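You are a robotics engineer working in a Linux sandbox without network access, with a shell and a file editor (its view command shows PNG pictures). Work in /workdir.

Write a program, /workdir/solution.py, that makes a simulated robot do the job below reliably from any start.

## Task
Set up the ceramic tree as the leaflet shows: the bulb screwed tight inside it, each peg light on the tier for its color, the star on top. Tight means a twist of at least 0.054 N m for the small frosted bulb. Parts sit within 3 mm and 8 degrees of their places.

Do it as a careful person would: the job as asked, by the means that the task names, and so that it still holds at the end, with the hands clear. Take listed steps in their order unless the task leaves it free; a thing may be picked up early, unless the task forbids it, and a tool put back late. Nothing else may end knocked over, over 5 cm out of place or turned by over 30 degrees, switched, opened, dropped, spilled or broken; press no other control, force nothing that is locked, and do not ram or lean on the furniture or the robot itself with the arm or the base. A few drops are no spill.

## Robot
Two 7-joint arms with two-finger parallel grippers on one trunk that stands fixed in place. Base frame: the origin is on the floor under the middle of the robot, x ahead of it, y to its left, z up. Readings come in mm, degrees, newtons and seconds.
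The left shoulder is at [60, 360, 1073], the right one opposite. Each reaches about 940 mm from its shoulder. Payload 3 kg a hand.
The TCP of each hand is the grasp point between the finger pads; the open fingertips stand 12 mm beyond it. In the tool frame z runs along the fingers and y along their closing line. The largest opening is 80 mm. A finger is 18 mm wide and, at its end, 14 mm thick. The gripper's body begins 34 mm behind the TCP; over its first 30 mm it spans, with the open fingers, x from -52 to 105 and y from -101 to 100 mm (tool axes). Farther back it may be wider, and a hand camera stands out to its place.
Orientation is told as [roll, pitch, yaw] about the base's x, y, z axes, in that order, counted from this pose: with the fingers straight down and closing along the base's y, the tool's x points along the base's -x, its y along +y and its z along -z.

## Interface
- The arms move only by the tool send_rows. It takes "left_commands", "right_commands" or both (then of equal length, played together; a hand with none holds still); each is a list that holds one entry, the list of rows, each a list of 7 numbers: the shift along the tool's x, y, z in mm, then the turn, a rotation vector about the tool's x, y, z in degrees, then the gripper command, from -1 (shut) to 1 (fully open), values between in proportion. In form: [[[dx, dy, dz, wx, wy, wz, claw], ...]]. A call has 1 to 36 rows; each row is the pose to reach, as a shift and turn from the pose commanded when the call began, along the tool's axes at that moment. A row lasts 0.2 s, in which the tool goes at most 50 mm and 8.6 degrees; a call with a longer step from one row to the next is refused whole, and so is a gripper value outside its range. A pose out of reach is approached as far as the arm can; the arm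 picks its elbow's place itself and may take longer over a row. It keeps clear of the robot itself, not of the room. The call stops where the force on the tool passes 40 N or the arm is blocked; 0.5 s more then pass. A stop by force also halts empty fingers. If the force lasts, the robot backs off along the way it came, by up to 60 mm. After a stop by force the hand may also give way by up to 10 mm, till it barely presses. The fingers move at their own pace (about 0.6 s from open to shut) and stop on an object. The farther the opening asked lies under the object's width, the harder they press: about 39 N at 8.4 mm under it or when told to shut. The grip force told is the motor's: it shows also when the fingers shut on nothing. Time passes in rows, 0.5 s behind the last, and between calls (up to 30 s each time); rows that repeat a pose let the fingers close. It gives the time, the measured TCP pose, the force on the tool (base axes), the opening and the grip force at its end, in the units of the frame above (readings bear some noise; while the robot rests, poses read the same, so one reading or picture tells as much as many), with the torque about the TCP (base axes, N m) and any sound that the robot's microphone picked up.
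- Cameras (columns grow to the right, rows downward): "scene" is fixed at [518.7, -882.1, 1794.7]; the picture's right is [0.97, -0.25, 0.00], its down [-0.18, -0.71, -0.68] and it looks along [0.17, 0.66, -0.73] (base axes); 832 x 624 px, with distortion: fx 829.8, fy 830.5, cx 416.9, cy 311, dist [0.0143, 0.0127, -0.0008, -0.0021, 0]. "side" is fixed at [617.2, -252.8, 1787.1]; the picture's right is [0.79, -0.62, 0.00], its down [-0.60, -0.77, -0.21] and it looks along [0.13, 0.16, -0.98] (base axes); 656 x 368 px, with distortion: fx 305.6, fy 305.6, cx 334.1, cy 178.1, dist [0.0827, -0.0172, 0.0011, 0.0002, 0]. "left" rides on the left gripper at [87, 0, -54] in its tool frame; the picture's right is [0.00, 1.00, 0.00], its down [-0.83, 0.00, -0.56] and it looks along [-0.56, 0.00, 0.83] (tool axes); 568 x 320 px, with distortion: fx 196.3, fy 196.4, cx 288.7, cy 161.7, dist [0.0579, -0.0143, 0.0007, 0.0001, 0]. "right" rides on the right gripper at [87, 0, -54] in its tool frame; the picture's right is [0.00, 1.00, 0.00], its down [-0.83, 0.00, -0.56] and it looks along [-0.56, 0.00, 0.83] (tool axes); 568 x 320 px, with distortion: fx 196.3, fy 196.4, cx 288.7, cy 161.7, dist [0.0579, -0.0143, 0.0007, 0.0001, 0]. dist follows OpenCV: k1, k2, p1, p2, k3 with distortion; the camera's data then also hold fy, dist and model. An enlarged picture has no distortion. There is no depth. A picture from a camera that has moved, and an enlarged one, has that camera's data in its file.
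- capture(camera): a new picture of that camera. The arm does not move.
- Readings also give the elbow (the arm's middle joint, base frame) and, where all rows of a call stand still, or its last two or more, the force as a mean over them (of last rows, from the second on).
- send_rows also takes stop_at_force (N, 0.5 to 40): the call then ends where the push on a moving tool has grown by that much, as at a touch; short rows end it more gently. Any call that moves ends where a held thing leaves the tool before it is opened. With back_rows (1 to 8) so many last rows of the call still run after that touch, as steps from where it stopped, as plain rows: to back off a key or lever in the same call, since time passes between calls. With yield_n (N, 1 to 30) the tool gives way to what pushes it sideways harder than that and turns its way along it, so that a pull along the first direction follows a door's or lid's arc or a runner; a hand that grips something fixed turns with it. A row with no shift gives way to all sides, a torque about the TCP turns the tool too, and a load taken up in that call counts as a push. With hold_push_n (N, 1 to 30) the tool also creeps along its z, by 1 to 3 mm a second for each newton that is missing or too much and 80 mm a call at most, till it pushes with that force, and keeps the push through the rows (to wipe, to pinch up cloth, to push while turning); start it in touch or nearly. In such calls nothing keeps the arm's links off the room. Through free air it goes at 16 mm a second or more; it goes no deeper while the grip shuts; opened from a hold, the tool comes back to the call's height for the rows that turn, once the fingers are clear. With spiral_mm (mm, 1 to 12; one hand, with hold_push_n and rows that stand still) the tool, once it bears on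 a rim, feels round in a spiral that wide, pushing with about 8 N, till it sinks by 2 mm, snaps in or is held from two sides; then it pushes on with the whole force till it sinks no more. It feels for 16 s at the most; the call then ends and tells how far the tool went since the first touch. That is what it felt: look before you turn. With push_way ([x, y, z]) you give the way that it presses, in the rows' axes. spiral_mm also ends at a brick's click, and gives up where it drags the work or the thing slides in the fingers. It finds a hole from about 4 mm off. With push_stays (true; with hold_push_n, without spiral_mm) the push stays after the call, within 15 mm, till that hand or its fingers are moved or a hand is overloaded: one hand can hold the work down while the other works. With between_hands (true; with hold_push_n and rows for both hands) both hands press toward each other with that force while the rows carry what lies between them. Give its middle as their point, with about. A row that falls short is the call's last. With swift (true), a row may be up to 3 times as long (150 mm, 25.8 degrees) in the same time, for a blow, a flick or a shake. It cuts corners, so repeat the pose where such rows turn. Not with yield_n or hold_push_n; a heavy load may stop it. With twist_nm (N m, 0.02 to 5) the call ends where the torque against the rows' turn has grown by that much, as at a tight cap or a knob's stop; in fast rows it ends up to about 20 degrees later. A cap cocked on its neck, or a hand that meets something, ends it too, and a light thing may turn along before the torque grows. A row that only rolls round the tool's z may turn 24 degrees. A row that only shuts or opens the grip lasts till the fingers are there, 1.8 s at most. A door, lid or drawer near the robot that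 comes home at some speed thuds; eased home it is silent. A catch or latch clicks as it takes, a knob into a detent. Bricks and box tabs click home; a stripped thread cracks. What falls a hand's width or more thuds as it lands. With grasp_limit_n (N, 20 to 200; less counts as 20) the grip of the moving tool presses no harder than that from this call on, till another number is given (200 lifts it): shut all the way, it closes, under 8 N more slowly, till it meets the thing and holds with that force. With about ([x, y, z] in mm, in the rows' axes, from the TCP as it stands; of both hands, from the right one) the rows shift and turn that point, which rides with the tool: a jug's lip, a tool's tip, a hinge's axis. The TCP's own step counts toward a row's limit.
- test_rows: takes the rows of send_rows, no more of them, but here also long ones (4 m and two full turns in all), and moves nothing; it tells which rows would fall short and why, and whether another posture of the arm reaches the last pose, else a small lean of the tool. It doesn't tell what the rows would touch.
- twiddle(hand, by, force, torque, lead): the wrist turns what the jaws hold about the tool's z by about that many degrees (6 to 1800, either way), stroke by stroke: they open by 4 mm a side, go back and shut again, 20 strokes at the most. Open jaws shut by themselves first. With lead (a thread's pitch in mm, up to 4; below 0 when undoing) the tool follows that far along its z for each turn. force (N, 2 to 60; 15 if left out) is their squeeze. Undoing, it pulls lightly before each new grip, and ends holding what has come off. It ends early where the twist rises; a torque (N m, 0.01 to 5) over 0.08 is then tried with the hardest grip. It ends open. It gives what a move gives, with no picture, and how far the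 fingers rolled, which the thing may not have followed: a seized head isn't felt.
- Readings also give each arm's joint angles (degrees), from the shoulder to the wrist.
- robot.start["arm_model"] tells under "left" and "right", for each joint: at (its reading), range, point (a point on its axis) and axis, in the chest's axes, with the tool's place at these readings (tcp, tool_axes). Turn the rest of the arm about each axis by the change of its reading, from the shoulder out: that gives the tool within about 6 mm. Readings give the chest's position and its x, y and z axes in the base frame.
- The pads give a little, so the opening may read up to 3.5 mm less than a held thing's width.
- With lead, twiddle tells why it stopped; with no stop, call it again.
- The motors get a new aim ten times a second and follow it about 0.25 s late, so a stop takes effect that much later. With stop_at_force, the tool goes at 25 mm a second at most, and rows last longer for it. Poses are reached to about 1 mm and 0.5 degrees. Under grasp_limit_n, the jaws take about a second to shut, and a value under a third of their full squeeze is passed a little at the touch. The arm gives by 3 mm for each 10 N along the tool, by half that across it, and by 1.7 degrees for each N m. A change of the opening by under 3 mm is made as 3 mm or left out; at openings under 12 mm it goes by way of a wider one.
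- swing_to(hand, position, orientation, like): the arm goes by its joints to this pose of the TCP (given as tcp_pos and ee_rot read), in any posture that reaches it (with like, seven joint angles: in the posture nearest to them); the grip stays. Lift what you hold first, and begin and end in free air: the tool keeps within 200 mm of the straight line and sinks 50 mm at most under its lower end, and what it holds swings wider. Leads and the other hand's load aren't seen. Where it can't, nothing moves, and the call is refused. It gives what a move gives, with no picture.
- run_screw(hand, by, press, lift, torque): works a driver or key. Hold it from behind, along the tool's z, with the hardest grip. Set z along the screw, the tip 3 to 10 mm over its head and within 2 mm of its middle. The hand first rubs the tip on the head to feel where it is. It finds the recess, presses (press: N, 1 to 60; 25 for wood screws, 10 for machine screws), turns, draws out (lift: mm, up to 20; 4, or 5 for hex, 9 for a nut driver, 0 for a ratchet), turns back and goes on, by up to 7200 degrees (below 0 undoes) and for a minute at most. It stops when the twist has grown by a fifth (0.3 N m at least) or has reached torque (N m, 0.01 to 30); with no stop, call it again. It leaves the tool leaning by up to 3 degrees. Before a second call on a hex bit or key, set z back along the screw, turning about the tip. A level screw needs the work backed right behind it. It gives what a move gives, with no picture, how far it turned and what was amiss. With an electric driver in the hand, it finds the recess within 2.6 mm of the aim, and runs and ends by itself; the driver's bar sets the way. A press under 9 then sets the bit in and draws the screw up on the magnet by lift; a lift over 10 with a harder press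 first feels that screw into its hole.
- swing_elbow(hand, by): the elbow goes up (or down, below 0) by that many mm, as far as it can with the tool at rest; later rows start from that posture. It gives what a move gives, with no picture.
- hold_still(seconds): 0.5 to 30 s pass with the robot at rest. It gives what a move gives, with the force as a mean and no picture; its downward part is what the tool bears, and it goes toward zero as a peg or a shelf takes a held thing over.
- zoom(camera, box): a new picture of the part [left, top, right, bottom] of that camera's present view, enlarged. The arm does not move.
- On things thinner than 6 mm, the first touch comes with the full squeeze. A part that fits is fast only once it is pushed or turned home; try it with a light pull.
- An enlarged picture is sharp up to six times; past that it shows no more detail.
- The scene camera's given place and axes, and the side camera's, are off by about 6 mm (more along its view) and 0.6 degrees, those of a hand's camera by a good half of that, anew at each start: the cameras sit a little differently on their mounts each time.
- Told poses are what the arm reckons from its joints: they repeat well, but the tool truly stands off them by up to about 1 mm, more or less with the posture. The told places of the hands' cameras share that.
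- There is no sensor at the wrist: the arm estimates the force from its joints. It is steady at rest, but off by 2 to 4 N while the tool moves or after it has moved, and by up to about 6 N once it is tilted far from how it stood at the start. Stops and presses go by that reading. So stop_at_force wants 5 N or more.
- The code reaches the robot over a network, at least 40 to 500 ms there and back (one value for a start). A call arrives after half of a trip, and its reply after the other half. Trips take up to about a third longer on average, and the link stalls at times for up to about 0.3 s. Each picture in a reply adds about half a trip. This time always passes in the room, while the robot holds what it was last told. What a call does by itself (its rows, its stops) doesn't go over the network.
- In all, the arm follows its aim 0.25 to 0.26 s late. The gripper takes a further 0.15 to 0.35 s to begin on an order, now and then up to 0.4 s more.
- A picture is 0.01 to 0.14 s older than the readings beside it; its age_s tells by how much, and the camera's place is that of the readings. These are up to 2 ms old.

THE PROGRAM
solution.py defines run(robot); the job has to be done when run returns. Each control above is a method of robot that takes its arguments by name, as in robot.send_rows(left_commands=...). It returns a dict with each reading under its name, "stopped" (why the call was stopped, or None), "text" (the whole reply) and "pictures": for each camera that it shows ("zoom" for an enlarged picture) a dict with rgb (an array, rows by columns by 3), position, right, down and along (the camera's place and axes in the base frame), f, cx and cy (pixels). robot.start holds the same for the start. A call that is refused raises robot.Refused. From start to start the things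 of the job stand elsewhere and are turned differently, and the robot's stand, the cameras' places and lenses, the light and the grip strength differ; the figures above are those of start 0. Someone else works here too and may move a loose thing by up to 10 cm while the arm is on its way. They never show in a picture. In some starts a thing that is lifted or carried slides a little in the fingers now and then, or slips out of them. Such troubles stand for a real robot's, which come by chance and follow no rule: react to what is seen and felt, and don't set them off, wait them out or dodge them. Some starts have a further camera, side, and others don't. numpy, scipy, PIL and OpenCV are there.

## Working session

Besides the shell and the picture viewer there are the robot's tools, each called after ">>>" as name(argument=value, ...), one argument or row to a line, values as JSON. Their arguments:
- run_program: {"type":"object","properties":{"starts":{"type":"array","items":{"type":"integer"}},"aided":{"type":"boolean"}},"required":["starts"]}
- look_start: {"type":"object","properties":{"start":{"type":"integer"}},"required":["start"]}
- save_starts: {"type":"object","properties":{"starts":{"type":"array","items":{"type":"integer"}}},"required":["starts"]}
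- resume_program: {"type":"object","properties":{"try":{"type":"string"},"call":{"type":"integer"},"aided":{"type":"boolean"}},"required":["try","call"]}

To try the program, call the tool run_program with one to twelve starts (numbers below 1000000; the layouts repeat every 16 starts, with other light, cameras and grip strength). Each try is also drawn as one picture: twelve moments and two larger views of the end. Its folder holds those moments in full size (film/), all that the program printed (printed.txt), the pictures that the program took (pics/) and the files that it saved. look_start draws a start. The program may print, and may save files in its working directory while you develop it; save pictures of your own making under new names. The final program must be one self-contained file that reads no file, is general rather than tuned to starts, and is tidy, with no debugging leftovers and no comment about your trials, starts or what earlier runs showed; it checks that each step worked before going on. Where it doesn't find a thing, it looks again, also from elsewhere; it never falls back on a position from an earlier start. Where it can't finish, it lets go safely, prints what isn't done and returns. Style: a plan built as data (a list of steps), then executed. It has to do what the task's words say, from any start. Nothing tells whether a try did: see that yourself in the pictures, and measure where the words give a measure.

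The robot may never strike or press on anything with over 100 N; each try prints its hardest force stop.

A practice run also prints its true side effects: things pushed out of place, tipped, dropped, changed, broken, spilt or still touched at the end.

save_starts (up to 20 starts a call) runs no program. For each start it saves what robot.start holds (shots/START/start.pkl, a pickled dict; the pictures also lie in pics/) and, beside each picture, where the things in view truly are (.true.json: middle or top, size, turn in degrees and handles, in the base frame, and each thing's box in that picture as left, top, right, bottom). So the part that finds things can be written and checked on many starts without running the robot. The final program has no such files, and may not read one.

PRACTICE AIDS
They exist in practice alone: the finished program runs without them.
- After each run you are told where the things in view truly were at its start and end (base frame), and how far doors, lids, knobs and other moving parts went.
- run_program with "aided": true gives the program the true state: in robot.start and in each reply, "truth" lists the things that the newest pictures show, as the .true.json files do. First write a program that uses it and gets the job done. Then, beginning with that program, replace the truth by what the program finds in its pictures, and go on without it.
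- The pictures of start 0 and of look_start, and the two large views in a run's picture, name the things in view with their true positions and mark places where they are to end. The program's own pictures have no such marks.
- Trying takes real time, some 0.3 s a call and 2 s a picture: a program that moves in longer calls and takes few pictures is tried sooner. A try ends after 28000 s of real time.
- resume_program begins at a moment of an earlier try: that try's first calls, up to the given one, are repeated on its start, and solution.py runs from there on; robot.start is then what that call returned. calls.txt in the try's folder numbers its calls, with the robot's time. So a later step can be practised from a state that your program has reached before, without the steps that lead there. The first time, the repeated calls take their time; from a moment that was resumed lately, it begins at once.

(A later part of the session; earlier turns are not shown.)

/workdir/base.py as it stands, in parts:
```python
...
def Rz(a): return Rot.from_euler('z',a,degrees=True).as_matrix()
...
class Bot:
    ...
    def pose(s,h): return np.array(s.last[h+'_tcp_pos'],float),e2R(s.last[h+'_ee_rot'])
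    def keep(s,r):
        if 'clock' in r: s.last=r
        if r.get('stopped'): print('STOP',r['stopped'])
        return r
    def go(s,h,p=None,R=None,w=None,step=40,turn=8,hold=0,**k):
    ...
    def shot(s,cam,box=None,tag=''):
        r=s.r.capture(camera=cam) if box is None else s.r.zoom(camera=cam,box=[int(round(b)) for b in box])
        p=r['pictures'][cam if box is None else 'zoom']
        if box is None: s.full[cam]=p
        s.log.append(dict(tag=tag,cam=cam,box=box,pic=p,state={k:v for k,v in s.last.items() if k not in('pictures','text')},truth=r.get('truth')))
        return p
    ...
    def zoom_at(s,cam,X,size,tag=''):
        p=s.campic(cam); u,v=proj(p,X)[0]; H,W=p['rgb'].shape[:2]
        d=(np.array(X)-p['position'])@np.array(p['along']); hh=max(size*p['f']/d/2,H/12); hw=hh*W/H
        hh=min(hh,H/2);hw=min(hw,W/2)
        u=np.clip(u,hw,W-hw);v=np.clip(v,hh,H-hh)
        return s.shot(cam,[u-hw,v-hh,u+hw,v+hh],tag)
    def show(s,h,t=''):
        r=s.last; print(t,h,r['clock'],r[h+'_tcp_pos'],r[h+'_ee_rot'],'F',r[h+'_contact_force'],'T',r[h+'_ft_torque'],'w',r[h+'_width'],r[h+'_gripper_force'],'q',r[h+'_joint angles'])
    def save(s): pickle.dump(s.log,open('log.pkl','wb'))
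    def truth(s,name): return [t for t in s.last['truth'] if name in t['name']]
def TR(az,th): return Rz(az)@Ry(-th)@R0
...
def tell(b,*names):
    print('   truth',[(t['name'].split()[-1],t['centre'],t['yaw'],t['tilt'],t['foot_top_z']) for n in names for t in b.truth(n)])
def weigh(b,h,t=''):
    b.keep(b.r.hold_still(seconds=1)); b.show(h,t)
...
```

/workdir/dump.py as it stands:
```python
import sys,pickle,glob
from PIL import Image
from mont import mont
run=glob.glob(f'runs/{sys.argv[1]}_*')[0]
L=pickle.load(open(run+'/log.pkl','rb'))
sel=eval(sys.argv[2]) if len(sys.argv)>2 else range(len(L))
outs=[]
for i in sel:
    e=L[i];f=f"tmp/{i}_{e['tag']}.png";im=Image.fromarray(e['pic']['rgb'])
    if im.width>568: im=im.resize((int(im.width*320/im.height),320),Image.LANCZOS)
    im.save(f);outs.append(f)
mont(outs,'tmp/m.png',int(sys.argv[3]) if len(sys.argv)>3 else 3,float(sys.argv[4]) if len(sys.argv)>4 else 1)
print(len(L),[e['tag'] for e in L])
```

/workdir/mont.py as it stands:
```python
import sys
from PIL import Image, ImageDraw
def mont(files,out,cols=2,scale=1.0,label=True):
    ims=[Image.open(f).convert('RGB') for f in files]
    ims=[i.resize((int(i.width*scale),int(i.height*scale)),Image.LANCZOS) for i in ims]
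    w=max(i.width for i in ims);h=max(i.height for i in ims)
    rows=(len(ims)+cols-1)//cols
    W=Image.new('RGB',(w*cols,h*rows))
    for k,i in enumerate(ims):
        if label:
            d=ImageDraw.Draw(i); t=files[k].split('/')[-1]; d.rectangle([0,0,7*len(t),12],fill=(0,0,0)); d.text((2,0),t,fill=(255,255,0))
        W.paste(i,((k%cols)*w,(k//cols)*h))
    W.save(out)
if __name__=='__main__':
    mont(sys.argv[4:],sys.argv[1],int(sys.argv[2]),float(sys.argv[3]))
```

>>> resume_program(
  try="runs/007_start7",
  call=47,
  aided=true,
)

```text
start 7: the program ran to its end; ended at 283 s after 62 calls; force stops 0; side effects: ct bulb is still touched; picture: runs/009_start7/film.png
truly, at the start (base frame, mm): white tree stand middle [862.0, 97.0, 774.0], turned -39.0 degrees; green ceramic tree middle [782.0, 361.0, 857.0], turned -46.0 degrees; red peg light middle [590.0, 137.0, 769.0], turned -94.0 degrees; red peg light middle [627.0, -213.0, 769.0], turned -98.0 degrees; red peg light middle [679.0, -16.0, 769.0], turned 18.0 degrees; red peg light middle [725.0, -120.0, 780.0], turned 180.0 degrees; red peg light middle [793.0, -253.0, 769.0], turned -158.0 degrees; yellow peg light middle [618.0, -159.0, 769.0], turned 0.0 degrees; yellow peg light middle [775.0, -120.0, 780.0], turned 180.0 degrees; yellow peg light middle [632.0, 145.0, 769.0], turned 14.0 degrees; yellow peg light middle [725.0, -170.0, 780.0], turned -180.0 degrees; blue peg light middle [584.0, -203.0, 769.0], turned 71.0 degrees; blue peg light middle [562.0, 107.0, 769.0], turned 24.0 degrees; blue peg light middle [775.0, -170.0, 780.0], turned -180.0 degrees; gold tree star middle [627.0, 320.0, 791.0], turned -99.0 degrees; small frosted bulb middle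 [707.0, 73.0, 761.0], turned 98.0 degrees
truly, at the end (base frame, mm): white tree stand middle [790.0, 124.0, 774.0], turned -52.0 degrees; green ceramic tree middle [782.0, 361.0, 857.0], turned -46.0 degrees; red peg light middle [590.0, 137.0, 769.0], turned -94.0 degrees; red peg light middle [627.0, -213.0, 769.0], turned -98.0 degrees; red peg light middle [679.0, -16.0, 769.0], turned 18.0 degrees; red peg light middle [725.0, -120.0, 780.0], turned 180.0 degrees; red peg light middle [793.0, -253.0, 769.0], turned -158.0 degrees; yellow peg light middle [618.0, -159.0, 769.0], turned 0.0 degrees; yellow peg light middle [775.0, -120.0, 780.0], turned 180.0 degrees; yellow peg light middle [632.0, 145.0, 769.0], turned 14.0 degrees; yellow peg light middle [725.0, -170.0, 780.0], turned -180.0 degrees; blue peg light middle [584.0, -203.0, 769.0], turned 71.0 degrees; blue peg light middle [562.0, 107.0, 769.0], turned 24.0 degrees; blue peg light middle [775.0, -170.0, 780.0], turned -180.0 degrees; gold tree star middle [627.0, 320.0, 791.0], turned -99.0 degrees; small frosted bulb middle [790.0, 124.0, 811.0], turned -152.0 degrees
811.0) []
-8 {'twist_nm': 0.05} -> stopped in row 3  | T,F,yaw -0.11 1.6 4.2 18.7 (-142.0, -51.0, 811.0) []
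-4 {} -> - | T,F,yaw 0.06 0.5 8.3 0.1 (-142.0, -51.0, 811.0) []
-8 {'twist_nm': 0.07} -> stopped in row 4  | T,F,yaw 0.0 1.1 8.9 20.1 (-141.0, -51.0, 811.0) []
-4 {} -> - | T,F,yaw -0.06 1.3 12.5 0.1 (-141.0, -51.0, 811.0) []
-8 {'twist_nm': 0.09} -> stopped in row 3  | T,F,yaw -0.04 0.9 13.3 20.1 (-140.0, -51.0, 811.0) []
-4 {} -> - | T,F,yaw -0.06 1.3 17.4 0.0 (-140.0, -51.0, 811.0) []
-8 {'twist_nm': 0.12} -> stopped in row 7  | T,F,yaw -0.16 0.4 20.3 17.1 (-137.0, -51.0, 811.0) []
-4 {} -> - | T,F,yaw 0.02 0.4 24.1 0.1 (-137.0, -51.0, 811.0) []
-8 {'twist_nm': 0.15} -> stopped in row 15 | T,F,yaw -0.24 0.2 31.1 19.2 (-130.0, -51.0, 811.0) []
tighten again
4 {} -> - | T,F,yaw -0.07 0.7 27.1 0.0 (-131.0, -51.0, 811.0) []
36 {'twist_nm': 0.12} -> stopped in row 3  | T,F,yaw 0.04 -0.2 24.9 17.4 (-133.0, -51.0, 811.0) []
10 {} -> - | T,F,yaw 0.19 -1.5 15.0 17.4 (-143.0, -51.0, 811.0) []
10 {} -> - | T,F,yaw 0.15 0.6 5.1 17.0 (-151.0, -51.0, 811.0) []
undo test
-4 {} -> - | T,F,yaw -0.01 0.0 8.7 0.1 (-151.0, -51.0, 811.0) []
-8 {'twist_nm': 0.05} -> stopped in row 2  | T,F,yaw -0.11 -0.1 9.2 19.7 (-151.0, -51.0, 811.0) []
-4 {} -> - | T,F,yaw -0.05 -0.2 13.1 0.0 (-151.0, -51.0, 811.0) []
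-8 {'twist_nm': 0.07} -> stopped in row 4  | T,F,yaw 0.14 -1.1 14.0 19.7 (-150.0, -51.0, 811.0) []
-4 {} -> - | T,F,yaw -0.06 0.2 17.7 0.0 (-150.0, -51.0, 811.0) []
-8 {'twist_nm': 0.09} -> stopped in row 3  | T,F,yaw -0.11 -0.1 18.9 20.7 (-149.0, -51.0, 811.0) []
-4 {} -> - | T,F,yaw 0.01 -0.1 23.0 0.1 (-149.0, -51.0, 811.0) []
-8 {'twist_nm': 0.12} -> stopped in row 4  | T,F,yaw -0.09 -0.1 24.4 19.8 (-148.0, -51.0, 811.0) []
-4 {} -> - | T,F,yaw -0.01 -0.6 28.5 0.0 (-148.0, -51.0, 811.0) []
-8 {'twist_nm': 0.15} -> - | T,F,yaw -0.08 0.6 36.1 20.1 (-140.0, -51.0, 811.0) []
-4 {} -> - | T,F,yaw 0.04 -0.6 40.2 0.1 (-140.0, -51.0, 811.0) []
-8 {'twist_nm': 0.2} -> stopped in row 12 | T,F,yaw -0.14 -0.4 45.7 17.7 (-134.0, -51.0, 811.0) []
strip test
36 {'twist_nm': 0.12} -> stopped in row 3  | T,F,yaw 0.04 -0.3 44.6 34.0 (-135.0, -51.0, 811.0) []
15 {'hold_push_n': 3} -> - | T,F,yaw 0.0 2.5 29.9 34.2 (-150.0, -51.0, 811.0) []
15 {'hold_push_n': 6} -> - | T,F,yaw 0.27 6.4 15.3 34.2 (-152.0, -51.0, 811.0) []
15 {'hold_push_n': 10} -> - | T,F,yaw 0.09 10.0 0.2 34.2 (-152.0, -52.0, 811.0) []
15 {'hold_push_n': 20} -> - | T,F,yaw 0.41 20.0 -14.6 34.0 (-152.0, -52.0, 811.0) []
```

```bash
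cd /workdir; head -6 runs/009_start7/printed.txt | cut -c1-400; head -c 1500 runs/009_start7/calls.txt | tail -c 500; ls runs/009_start7
```

```text
STOP the twist at the wrist rose to the torque asked for
   | fingers rolled: 252.0 ; strokes: 4 ; stopped: the twist at the wrist rose to the torque asked for
(-142.0, -51.0, 811.0)
undo test
-4 {} -> - | T,F,yaw -0.07 1.4 3.9 0.1 (-142.0, -51.0, 811.0) []
-8 {'twist_nm': 0.05} -> stopped in row 3  | T,F,yaw -0.11 1.6 4.2 18.7 (-142.0, -51.0, 811.0) []
 160.6 s send_rows
54 162.0 s send_rows
55 164.6 s send_rows
56 165.7 s send_rows
57 167.5 s send_rows
58 168.9 s send_rows
59 171.5 s send_rows
60 172.7 s send_rows
61 174.5 s send_rows
62 175.9 s send_rows
63 179.2 s send_rows
64 180.3 s send_rows
65 182.1 s send_rows
66 183.5 s send_rows
67 186.3 s send_rows
68 188.9 s send_rows
69 190.8 s send_rows
70 192.2 s send_rows
71 194.8 s send_rows
72 200.3 s send_rows
73 201.9 s send_rows
74 203.3 s send_rows
75 206.1 s send_rows
76 207.5 s send_rowcalls.txt
film
film.png
printed.txt
solution.py
```

```bash
cd /workdir; cat > p4.py <<'EOF'
def run(robot):
    b=Bot(robot); h='left'
    b.keep(robot.hold_still(seconds=.5))
    def rel(): 
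        return int((b.truth('bulb')[0]['yaw']-b.truth('stand')[0]['yaw']+180)%360-180)
    def series(tag,by,n,**k):
        T=[];A=[]
        for i in range(n):
            r=robot.send_rows(left_commands=[[[0,0,0,0,0,by*j/2,b.claw[h]] for j in (1,2)]],**k); b.last=r
            T.append(r[h+'_ft_torque'][2]);A.append(rel())
        print(tag,'mean %.3f sd %.3f'%(np.mean(T),np.std(T)),'rel',A[0],A[-1],'stand',b.truth('stand')[0]['yaw'],'Fz',r[h+'_contact_force'][2], list(zip(A,T)) if 'ramp' in tag else '')
    b.claw[h]=-.15
    b.go(h,None,TR(-60,0),w=34);b.go(h,None,TR(20,0),w=34);b.go(h,None,TR(70,0),w=34); c=np.array(b.truth('bulb')[0]['centre']); b.go(h,c+[0,0,7],TR(70,0))
    series('free +',4,20); series('free -',-4,20)
    b.go(h,w=0,hold=6,grasp_limit_n=20)
    series('thread +',10,20); b.go(h,w=34,hold=3);b.go(h,None,TR(-30,0));b.go(h,None,TR(70,0)); b.go(h,w=0,hold=6)
    series('ramp +',4,30); series('slip20 +',4,20)
    series('ramp -',-4,20); series('again +',4,24)
    b.go(h,w=34,hold=3);b.go(h,None,TR(-30,0));b.go(h,None,TR(70,0)); b.go(h,w=0,hold=6,grasp_limit_n=200)
    series('slip34 +',4,20); series('slip34 push5',4,20,hold_push_n=5)
EOF
cat base.py p4.py > solution.py
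```

```text
(no output)
```

>>> resume_program(
  try="runs/007_start7",
  call=47,
  aided=true,
)

```text
start 7: the program ran to its end; ended at 360 s after 208 calls; force stops 0; side effects: ct bulb is still touched; picture: runs/010_start7/film.png
truly, at the start (base frame, mm): white tree stand middle [862.0, 97.0, 774.0], turned -39.0 degrees; green ceramic tree middle [782.0, 361.0, 857.0], turned -46.0 degrees; red peg light middle [590.0, 137.0, 769.0], turned -94.0 degrees; red peg light middle [627.0, -213.0, 769.0], turned -98.0 degrees; red peg light middle [679.0, -16.0, 769.0], turned 18.0 degrees; red peg light middle [725.0, -120.0, 780.0], turned 180.0 degrees; red peg light middle [793.0, -253.0, 769.0], turned -158.0 degrees; yellow peg light middle [618.0, -159.0, 769.0], turned 0.0 degrees; yellow peg light middle [775.0, -120.0, 780.0], turned 180.0 degrees; yellow peg light middle [632.0, 145.0, 769.0], turned 14.0 degrees; yellow peg light middle [725.0, -170.0, 780.0], turned -180.0 degrees; blue peg light middle [584.0, -203.0, 769.0], turned 71.0 degrees; blue peg light middle [562.0, 107.0, 769.0], turned 24.0 degrees; blue peg light middle [775.0, -170.0, 780.0], turned -180.0 degrees; gold tree star middle [627.0, 320.0, 791.0], turned -99.0 degrees; small frosted bulb middle [707.0, 73.0, 761.0], turned 98.0 degrees
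truly, at the end (base frame, mm): white tree stand middle [792.0, 124.0, 774.0], turned 45.0 degrees; green ceramic tree middle [782.0, 361.0, 857.0], turned -46.0 degrees; red peg light middle [590.0, 137.0, 769.0], turned -94.0 degrees; red peg light middle [627.0, -213.0, 769.0], turned -98.0 degrees; red peg light middle [679.0, -16.0, 769.0], turned 18.0 degrees; red peg light middle [725.0, -120.0, 780.0], turned 180.0 degrees; red peg light middle [793.0, -253.0, 769.0], turned -158.0 degrees; yellow peg light middle [618.0, -159.0, 769.0], turned 0.0 degrees; yellow peg light middle [775.0, -120.0, 780.0], turned 180.0 degrees; yellow peg light middle [632.0, 145.0, 769.0], turned 14.0 degrees; yellow peg light middle [725.0, -170.0, 780.0], turned -180.0 degrees; blue peg light middle [584.0, -203.0, 769.0], turned 71.0 degrees; blue peg light middle [562.0, 107.0, 769.0], turned 24.0 degrees; blue peg light middle [775.0, -170.0, 780.0], turned -180.0 degrees; gold tree star middle [627.0, 320.0, 791.0], turned -99.0 degrees; small frosted bulb middle [792.0, 124.0, 811.0], turned -55.0 degrees
free + mean -0.028 sd 0.074 rel -179 -179 stand -42.0 Fz 0.4 
free - mean -0.037 sd 0.079 rel -179 -179 stand -42.0 Fz -0.1 
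thread + mean -0.037 sd 0.062 rel 172 50 stand -111.0 Fz 0.6 
ramp + mean -0.007 sd 0.044 rel 46 1 stand 179.0 Fz 1.3 [(46, 0.03), (42, -0.01), (38, 0.0), (34, -0.11), (30, 0.01), (26, -0.04), (22, 0.08), (18, 0.02), (14, -0.02), (10, 0.02), (10, 0.0), (9, 0.04), (9, -0.06), (8, -0.07), (8, 0.01), (7, -0.02), (7, 0.02), (5, -0.03), (5, -0.06), (4, -0.04), (3, -0.01), (3, 0.12), (2, 0.02), (2, 0.0), (1, -0.04), (1, -0.03), (2, -0.04), (0, 0.03), (0, 0.0), (1, -0.03)]
slip20 + mean 0.004 sd 0.069 rel 0 -6 stand 106.0 Fz 0.6 
ramp - mean 0.000 sd 0.056 rel -6 31 stand 148.0 Fz 0.9 [(-6, -0.08), (-6, -0.03), (-3, -0.02), (-3, -0.06), (-2, 0.11), (-1, 0.02), (0, -0.01), (2, 0.1), (3, -0.02), (4, -0.03), (6, -0.04), (6, -0.02), (7, 0.02), (9, 0.0), (13, 0.09), (17, -0.02), (21, 0.0), (25, -0.1), (28, 0.07), (31, 0.03)]
again + mean 0.001 sd 0.068 rel 28 -2 stand 86.0 Fz -0.4 
slip34 + mean 0.029 sd 0.047 rel -6 -44 stand 47.0 Fz -0.4 
slip34 push5 mean 0.078 sd 0.148 rel -48 -100 stand 45.0 Fz 5.7
```

```bash
cd /workdir; cat > p5.py <<'EOF'
HOLES=[(78,38.3,54,5),(58,84,45,4),(39,128,30,3)]
def run(robot):
    b=Bot(robot); h='left'
    b.keep(robot.hold_still(seconds=.5)); b.claw[h]=-.15
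    C=lambda n:np.array(b.truth(n)[0]['centre'])
    try:
        t,R=b.pose(h); b.go(h,t+[0,0,60],w=40); b.go(h,[700,200,1040],TR(-60,0)); b.go(h,[700,300,1040],TR(0,0))
        T=C('green'); R=TR(0,0); g=np.r_[T[:2],956]
        b.go(h,g+[0,0,40],R);b.go(h,g+[0,0,8],R);b.go(h,g,R,step=4);weigh(b,h,'open'); b.go(h,w=0,hold=6,grasp_limit_n=200); b.show(h,'shut');tell(b,'green')
        b.go(h,g+[0,0,15],R,step=5); weigh(b,h,'lifted'); tell(b,'green'); b.zoom_at(h,g-[0,0,60],150,'held')
        S=C('stand'); up=np.r_[g[:2],1044]; b.go(h,up,R,step=15); over=np.r_[S[:2],1044]
        b.go(h,over,R,step=20); b.go(h,over,R); weigh(b,h,'over'); tell(b,'green','stand')
        b.go(h,np.r_[S[:2],997],R,step=8); tell(b,'green'); r=b.go(h,np.r_[S[:2],972],R,step=1.5,stop_at_force=8); weigh(b,h,'down'); tell(b,'green','stand')
        b.go(h,w=36,hold=4); tell(b,'green','stand')
        def hole(tier,k):
            tr=b.truth('green')[0]; r,z,a0,n=HOLES[tier]; a=tr['yaw']+a0+k*360/n
            return np.r_[tr['centre'][:2],tr['foot_top_z'][0]+z]+Rz(a)@[r,0,0],a
        def turn(tier,k,beta):
            a=(beta-hole(tier,k)[1]+180)%360-180; tr=b.truth('green')[0]; g=np.r_[tr['centre'][:2],tr['foot_top_z'][1]]
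            b.go(h,g+[0,0,40],TR(-20-a/2,0),w=36); b.go(h,g+[0,0,8]);b.go(h,g,TR(-20-a/2,0),step=4); b.go(h,w=0,hold=6,grasp_limit_n=20)
            b.go(h,g,TR(-20+a/2,0),turn=5); b.show(h,'turned %d'%a); b.go(h,w=36,hold=4); b.go(h,g+[0,0,45]); tell(b,'green','stand')
        for k,(pg,az) in enumerate([([679,-16,750],30),([725,-120,761],15)]):
            h='left'; turn(0,k,215); b.go(h,[620,380,1060],TR(0,0))
            h='right'; R=TR(az,30); pg=np.array(pg,float); g=pg+[0,0,25]
            b.go(h,g-R[:,2]*60+[0,0,100],R,w=30); b.go(h,g+[0,0,45],R); b.zoom_at(h,pg+[0,0,20],60,'pre'); b.go(h,g+[0,0,8],R); b.go(h,g,R,step=4); b.zoom_at(h,pg+[0,0,20],50,'at')
            b.go(h,w=0,hold=7,grasp_limit_n=20); b.show(h,'shut'); t0,_=b.pose(h); b.go(h,g+[0,0,20],R,step=5);b.go(h,g+[0,0,100],R); tell(b,'red'); b.zoom_at(h,b.pose(h)[0]-[0,0,5],50,'inhand')
            H,a=hole(0,k); R2=TR(a+180,30); off=Rz(a+180-az)@(t0-pg); p=H+off
            b.go(h,p+[0,0,30]+Rz(a)@[30,0,0],R2); b.go(h,p+[0,0,15],R2);b.go(h,p+[0,0,5],R2);b.zoom_at(h,H+[0,0,15],55,'hover'); weigh(b,h,'hover')
            for dz in (-3,-6,-9,-11,-13):
                b.go(h,p+[0,0,dz],R2,step=1,stop_at_force=5); b.show(h,dz); tell(b,'green'); print([t for t in b.truth('red') if np.linalg.norm(np.array(t['centre'])-H)<40])
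                if b.last['stopped']: break
            b.zoom_at(h,H+[0,0,15],55,'in')
            b.go(h,w=26,hold=4); t,R=b.pose(h); b.go(h,t-R[:,2]*15+Rz(a)@[30,0,0]); b.zoom_at(h,H+[0,0,15],55,'free'); print(H,[t for t in b.truth('red') if np.linalg.norm(np.array(t['centre'])-H)<40])
            b.go(h,[600,-150,950],TR(0,20))
    finally: b.save()
EOF
cat base.py p5.py > solution.py
```

```text
(no output)
```

>>> resume_program(
  try="runs/007_start7",
  call=49,
  aided=true,
)

```text
start 7: the program crashed; ended at 173 s after 11 calls; force stops 0; side effects: ct tree is still touched; picture: runs/011_start7/film.png
truly, at the start (base frame, mm): white tree stand middle [862.0, 97.0, 774.0], turned -39.0 degrees; green ceramic tree middle [782.0, 361.0, 857.0], turned -46.0 degrees; red peg light middle [590.0, 137.0, 769.0], turned -94.0 degrees; red peg light middle [627.0, -213.0, 769.0], turned -98.0 degrees; red peg light middle [679.0, -16.0, 769.0], turned 18.0 degrees; red peg light middle [725.0, -120.0, 780.0], turned 180.0 degrees; red peg light middle [793.0, -253.0, 769.0], turned -158.0 degrees; yellow peg light middle [618.0, -159.0, 769.0], turned 0.0 degrees; yellow peg light middle [775.0, -120.0, 780.0], turned 180.0 degrees; yellow peg light middle [632.0, 145.0, 769.0], turned 14.0 degrees; yellow peg light middle [725.0, -170.0, 780.0], turned -180.0 degrees; blue peg light middle [584.0, -203.0, 769.0], turned 71.0 degrees; blue peg light middle [562.0, 107.0, 769.0], turned 24.0 degrees; blue peg light middle [775.0, -170.0, 780.0], turned -180.0 degrees; gold tree star middle [627.0, 320.0, 791.0], turned -99.0 degrees; small frosted bulb middle [707.0, 73.0, 761.0], turned 98.0 degrees
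truly, at the end (base frame, mm): white tree stand middle [791.0, 124.0, 774.0], turned -156.0 degrees; green ceramic tree middle [781.0, 360.0, 873.0], turned -46.0 degrees; red peg light middle [590.0, 137.0, 769.0], turned -94.0 degrees; red peg light middle [627.0, -213.0, 769.0], turned -98.0 degrees; red peg light middle [679.0, -16.0, 769.0], turned 18.0 degrees; red peg light middle [725.0, -120.0, 780.0], turned 180.0 degrees; red peg light middle [793.0, -253.0, 769.0], turned -158.0 degrees; yellow peg light middle [618.0, -159.0, 769.0], turned 0.0 degrees; yellow peg light middle [775.0, -120.0, 780.0], turned 180.0 degrees; yellow peg light middle [632.0, 145.0, 769.0], turned 14.0 degrees; yellow peg light middle [725.0, -170.0, 780.0], turned -180.0 degrees; blue peg light middle [584.0, -203.0, 769.0], turned 71.0 degrees; blue peg light middle [562.0, 107.0, 769.0], turned 24.0 degrees; blue peg light middle [775.0, -170.0, 780.0], turned -180.0 degrees; gold tree star middle [627.0, 320.0, 791.0], turned -99.0 degrees; small frosted bulb middle [791.0, 124.0, 811.0], turned 104.0 degrees
open left 167.1 [782.1, 361.1, 955.6] [0.0, -0.1, 0.0] F [0.0, -1.3, 0.0] T [0.27, -0.16, -0.06] w 40.0 0.0 q [-0.6, 37.4, 0.7, 81.3, -0.5, 61.2, 0.1]
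shut left 169.5 [782.2, 361.3, 955.5] [0.0, -0.1, 0.0] F [-0.1, -0.4, 0.1] T [0.29, -0.16, -0.07] w 17.8 33.8 q [-0.6, 37.4, 0.7, 81.3, -0.5, 61.2, 0.1]
   truth [('tree', [782.0, 361.0, 858.0], -46.0, 0, [759.0, 957.0])]
lifted left 172.5 [781.4, 360.8, 971.1] [0.0, -0.1, 0.0] F [0.5, -1.5, -4.9] T [0.17, -0.13, -0.11] w 17.8 33.4 q [-0.6, 36.3, 0.7, 80.7, -0.4, 62.9, 0.1]
   truth [('tree', [781.0, 360.0, 873.0], -46.0, 0, [775.0, 972.0])]
Traceback (most recent call last):
  File "solution.py", line 84, in run
    b.go(h,g+[0,0,15],R,step=5); weigh(b,h,'lifted'); tell(b,'green'); b.zoom_at(h,g-[0,0,60],150,'held')
                                                                       ~~~~~~~~~^^^^^^^^^^^^^^^^^^^^^^^^^
  File "solution.py", line 59, in zoom_at
    p=s.campic(cam); u,v=proj(p,X)[0]; H,W=p['rgb'].shape[:2]
  File "solution.py", line 53, in campic
    p=dict(s.full[cam])
           ~~~~~~^^^^^
KeyError: 'left'
```

```bash
cd /workdir; sed -i "s|        p=dict(s.full\[cam\])|        if cam not in s.full: s.shot(cam)\n        p=dict(s.full[cam])|" base.py; cat base.py p5.py > solution.py
```

```text
(no output)
```

>>> resume_program(
  try="runs/007_start7",
  call=49,
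  aided=true,
)

```text
start 7: the program ran to its end; ended at 275 s after 80 calls; force stops 0; side effects: none; picture: runs/012_start7/film.png
truly, at the start (base frame, mm): white tree stand middle [862.0, 97.0, 774.0], turned -39.0 degrees; green ceramic tree middle [782.0, 361.0, 857.0], turned -46.0 degrees; red peg light middle [590.0, 137.0, 769.0], turned -94.0 degrees; red peg light middle [627.0, -213.0, 769.0], turned -98.0 degrees; red peg light middle [679.0, -16.0, 769.0], turned 18.0 degrees; red peg light middle [725.0, -120.0, 780.0], turned 180.0 degrees; red peg light middle [793.0, -253.0, 769.0], turned -158.0 degrees; yellow peg light middle [618.0, -159.0, 769.0], turned 0.0 degrees; yellow peg light middle [775.0, -120.0, 780.0], turned 180.0 degrees; yellow peg light middle [632.0, 145.0, 769.0], turned 14.0 degrees; yellow peg light middle [725.0, -170.0, 780.0], turned -180.0 degrees; blue peg light middle [584.0, -203.0, 769.0], turned 71.0 degrees; blue peg light middle [562.0, 107.0, 769.0], turned 24.0 degrees; blue peg light middle [775.0, -170.0, 780.0], turned -180.0 degrees; gold tree star middle [627.0, 320.0, 791.0], turned -99.0 degrees; small frosted bulb middle [707.0, 73.0, 761.0], turned 98.0 degrees
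truly, at the end (base frame, mm): white tree stand middle [792.0, 125.0, 774.0], turned -156.0 degrees; green ceramic tree middle [793.0, 127.0, 882.0], turned 131.0 degrees; red peg light middle [590.0, 137.0, 769.0], turned -94.0 degrees; red peg light middle [627.0, -213.0, 769.0], turned -98.0 degrees; red peg light middle [714.0, 119.0, 830.0], turned -6.0 degrees; red peg light middle [773.0, 44.0, 836.0], turned -134.0 degrees; red peg light middle [793.0, -253.0, 769.0], turned -158.0 degrees; yellow peg light middle [618.0, -159.0, 769.0], turned 0.0 degrees; yellow peg light middle [775.0, -120.0, 780.0], turned 180.0 degrees; yellow peg light middle [632.0, 145.0, 769.0], turned 14.0 degrees; yellow peg light middle [725.0, -170.0, 780.0], turned 180.0 degrees; blue peg light middle [584.0, -203.0, 769.0], turned 71.0 degrees; blue peg light middle [562.0, 107.0, 769.0], turned 24.0 degrees; blue peg light middle [775.0, -170.0, 780.0], turned 180.0 degrees; gold tree star middle [627.0, 320.0, 791.0], turned -99.0 degrees; small frosted bulb middle [792.0, 125.0, 811.0], turned 104.0 degrees
9.0], -158.0, 0, [750.0, 789.0])]
hover right 226.0 [764.4, 49.8, 861.1] [0.0, -30.6, 70.1] F [-6.0, -2.2, 12.5] T [0.24, -0.01, 0.14] w 11.7 18.7 q [2.1, 61.9, 36.7, 74.0, -14.8, 30.7, -42.7]
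STOP stopped in row 4 (right hand): the force on the tool changed by as much as was asked; the commanded pose now lies on the row's line, as far along as the tool got
-3 right 227.5 [764.5, 49.7, 861.1] [0.1, -30.3, 70.2] F [-2.2, -2.1, 1.1] T [0.21, 0.02, 0.15] w 11.7 18.3 q [2.3, 61.8, 36.6, 73.9, -14.8, 31.1, -42.6]
   truth [('tree', [791.0, 125.0, 882.0], -164.0, 0, [784.0, 981.0])]
[{'name': 'red peg light', 'centre': [764.0, 50.0, 856.0], 'size': [12.0, 12.0, 39.0], 'yaw': 58.0, 'tilt': 0, 'foot_top_z': [836.0, 876.0]}]
[764.32242882  50.70397558 822.3       ] [{'name': 'red peg light', 'centre': [765.0, 50.0, 830.0], 'size': [12.0, 12.0, 39.0], 'yaw': 58.0, 'tilt': 0, 'foot_top_z': [811.0, 850.0]}]
turned -107 left 245.6 [790.5, 125.5, 981.2] [0.2, 0.0, -73.4] F [-0.7, -0.6, 1.5] T [0.08, -0.03, 0.03] w 16.5 21.1 q [5.6, 49.0, 20.9, 60.2, -16.5, 73.2, -48.9]
   truth [('tree', [792.0, 126.0, 882.0], 129.0, 0, [784.0, 981.0]), ('stand', [791.0, 124.0, 774.0], -156.0, 0, [750.0, 798.0])]
shut right 258.9 [725.5, -119.5, 789.2] [-0.1, -28.9, 15.2] F [-1.0, -0.3, 6.5] T [-0.23, 0.57, -0.1] w 11.4 19.7 q [20.1, 46.0, -3.0, 106.5, -21.6, -1.3, 25.1]
   truth [('light', [627.0, -213.0, 769.0], -98.0, 0, [750.0, 789.0]), ('light', [713.0, 121.0, 830.0], -9.0, 0, [811.0, 850.0]), ('light', [724.0, -120.0, 878.0], 179.0, 1, [859.0, 898.0]), ('light', [793.0, -253.0, 769.0], -158.0, 0, [750.0, 789.0])]
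hover right 267.2 [772.5, 50.1, 861.3] [-0.2, -30.3, 75.2] F [-4.9, -6.3, 7.8] T [0.23, -0.18, 0.06] w 11.4 20.2 q [-1.3, 67.6, 44.6, 68.2, -23.9, 37.1, -44.6]
STOP stopped in row 4 (right hand): the force on the tool changed by as much as was asked; the commanded pose now lies on the row's line, as far along as the tool got
-3 right 268.7 [772.3, 50.4, 861.4] [-0.3, -30.4, 75.2] F [-2.6, -3.5, -0.2] T [0.2, -0.26, -0.06] w 11.4 20.4 q [-1.3, 67.5, 44.6, 68.5, -23.8, 36.8, -44.5]
   truth [('tree', [793.0, 127.0, 882.0], 131.0, 0, [784.0, 981.0])]
[{'name': 'red peg light', 'centre': [772.0, 51.0, 853.0], 'size': [12.0, 12.0, 39.0], 'yaw': -120.0, 'tilt': 2, 'foot_top_z': [833.0, 873.0]}]
[771.81211448  50.65778555 822.3       ] [{'name': 'red peg light', 'centre': [773.0, 44.0, 835.0], 'size': [12.0, 12.0, 39.0], 'yaw': -134.0, 'tilt': 23, 'foot_top_z': [814.0, 857.0]}]
```

```bash
cd /workdir; head -24 runs/012_start7/printed.txt | tail -20| cut -c1-200; python3 dump.py 012 "range(3,15)" 4 0.75
```

```text
   truth [('tree', [781.0, 360.0, 873.0], -46.0, 0, [775.0, 972.0])]
over left 179.9 [791.2, 124.4, 1043.7] [0.1, 0.0, 0.0] F [0.5, 0.3, -5.5] T [0.04, -0.03, 0.04] w 17.8 34.3 q [15.9, 47.4, 3.8, 51.2, -2.9, 81.6, 18.9]
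   truth [('tree', [791.0, 124.0, 946.0], -46.0, 0, [847.0, 1044.0]), ('stand', [791.0, 124.0, 774.0], -156.0, 0, [750.0, 798.0])]
   truth [('tree', [791.0, 123.0, 899.0], -46.0, 0, [801.0, 998.0])]
STOP stopped in row 16 (left hand): the force on the tool changed by as much as was asked; the commanded pose now lies on the row's line, as far along as the tool got
down left 187.1 [791.4, 124.4, 980.8] [0.1, 0.0, 0.0] F [-0.4, 0.7, -3.2] T [0.14, -0.29, 0.02] w 17.8 33.6 q [15.7, 47.8, 3.7, 59.7, -3.0, 72.6, 19.0]
   truth [('tree', [791.0, 124.0, 883.0], -46.0, 0, [784.0, 981.0]), ('stand', [791.0, 124.0, 774.0], -156.0, 0, [750.0, 798.0])]
   truth [('tree', [791.0, 124.0, 882.0], -46.0, 0, [784.0, 981.0]), ('stand', [791.0, 124.0, 774.0], -156.0, 0, [750.0, 798.0])]
turned -153 left 202.8 [791.1, 123.7, 981.3] [0.0, 0.0, -96.4] F [2.0, -1.4, 1.9] T [0.36, 0.03, 0.0] w 16.5 21.5 q [7.3, 49.1, 18.3, 59.4, -14.4, 73.5, -72.7]
   truth [('tree', [791.0, 124.0, 882.0], -164.0, 0, [784.0, 981.0]), ('stand', [791.0, 124.0, 774.0], -156.0, 0, [750.0, 798.0])]
shut right 217.7 [678.7, -16.5, 774.6] [0.1, -29.9, 29.9] F [-0.1, 1.2, 1.4] T [0.0, 0.01, 0.03] w 11.7 17.8 q [26.4, 48.2, 1.0, 106.4, -11.2, -4.6, 8.4]
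   truth [('light', [627.0, -213.0, 769.0], -98.0, 0, [750.0, 789.0]), ('light', [679.0, -16.0, 870.0], 18.0, 0, [850.0, 889.0]), ('light', [725.0, -120.0, 780.0], 180.0, 0, [761.0, 800.0]), ('light',
hover right 226.0 [764.4, 49.8, 861.1] [0.0, -30.6, 70.1] F [-6.0, -2.2, 12.5] T [0.24, -0.01, 0.14] w 11.7 18.7 q [2.1, 61.9, 36.7, 74.0, -14.8, 30.7, -42.7]
STOP stopped in row 4 (right hand): the force on the tool changed by as much as was asked; the commanded pose now lies on the row's line, as far along as the tool got
-3 right 227.5 [764.5, 49.7, 861.1] [0.1, -30.3, 70.2] F [-2.2, -2.1, 1.1] T [0.21, 0.02, 0.15] w 11.7 18.3 q [2.3, 61.8, 36.6, 73.9, -14.8, 31.1, -42.6]
   truth [('tree', [791.0, 125.0, 882.0], -164.0, 0, [784.0, 981.0])]
[{'name': 'red peg light', 'centre': [764.0, 50.0, 856.0], 'size': [12.0, 12.0, 39.0], 'yaw': 58.0, 'tilt': 0, 'foot_top_z': [836.0, 876.0]}]
[764.32242882  50.70397558 822.3       ] [{'name': 'red peg light', 'centre': [765.0, 50.0, 830.0], 'size': [12.0, 12.0, 39.0], 'yaw': 58.0, 'tilt': 0, 'foot_top_z': [811.0, 850.0]}]
turned -107 left 245.6 [790.5, 125.5, 981.2] [0.2, 0.0, -73.4] F [-0.7, -0.6, 1.5] T [0.08, -0.03, 0.03] w 16.5 21.1 q [5.6, 49.0, 20.9, 60.2, -16.5, 73.2, -48.9]
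   truth [('tree', [792.0, 126.0, 882.0], 129.0, 0, [784.0, 981.0]), ('stand', [791.0, 124.0, 774.0], -156.0, 0, [750.0, 798.0])]
15 ['', 'held', '', 'pre', 'at', 'inhand', 'hover', 'in', 'free', 'pre', 'at', 'inhand', 'hover', 'in', 'free']
```

View /workdir/tmp/m.png

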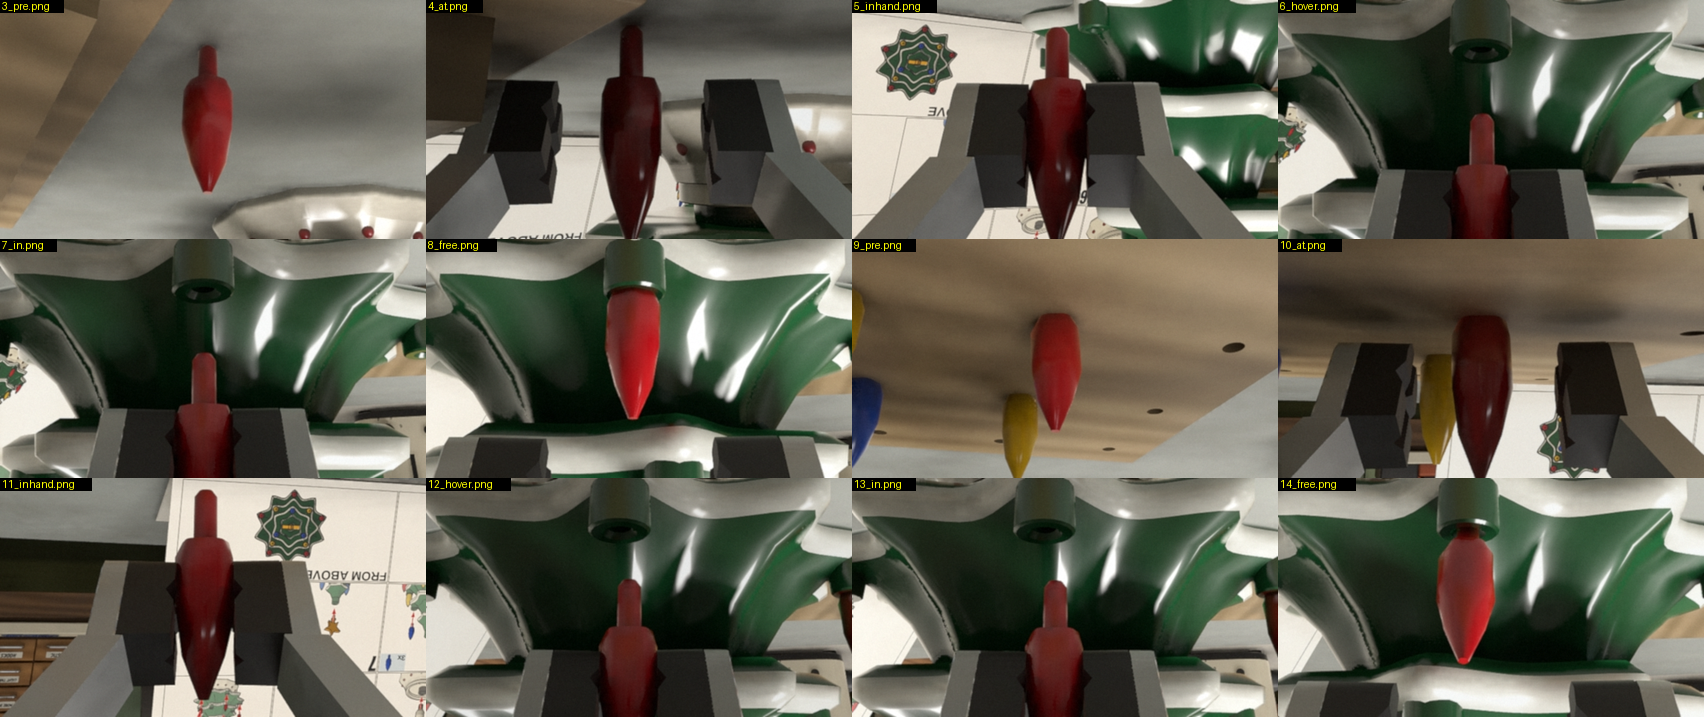

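```bash
cd /workdir; cat > p6.py <<'EOF'
def run(robot):
    b=Bot(robot)
    try:
        for h,s in (('right',-1),('left',1)):
            t,R=b.pose(h); b.go(h,[min(t[0],560),t[1],1100]); b.go(h,[480,s*400,1100],TR(0,0),w=50,hold=3)
        for h,s in (('right',-1),('left',1)):
            b.go(h,[600,s*330,1100],TR(0,0),hold=1)
            b.shot(h,[194,196,384,303],'fing')
            b.shot(h,[133,34,445,210],'wide')
            b.go(h,[600,s*110,1100],TR(0,0),hold=1); b.shot(h,[133,34,445,210],'wide')
            b.go(h,[730,s*200,1080],TR(0,-12),hold=1); b.shot(h,[133,34,445,210],'wide'); b.show(h)
            b.go(h,[480,s*400,1100],TR(0,0))
    finally: b.save()
EOF
cat base.py p6.py > solution.py
```

```text
(no output)
```

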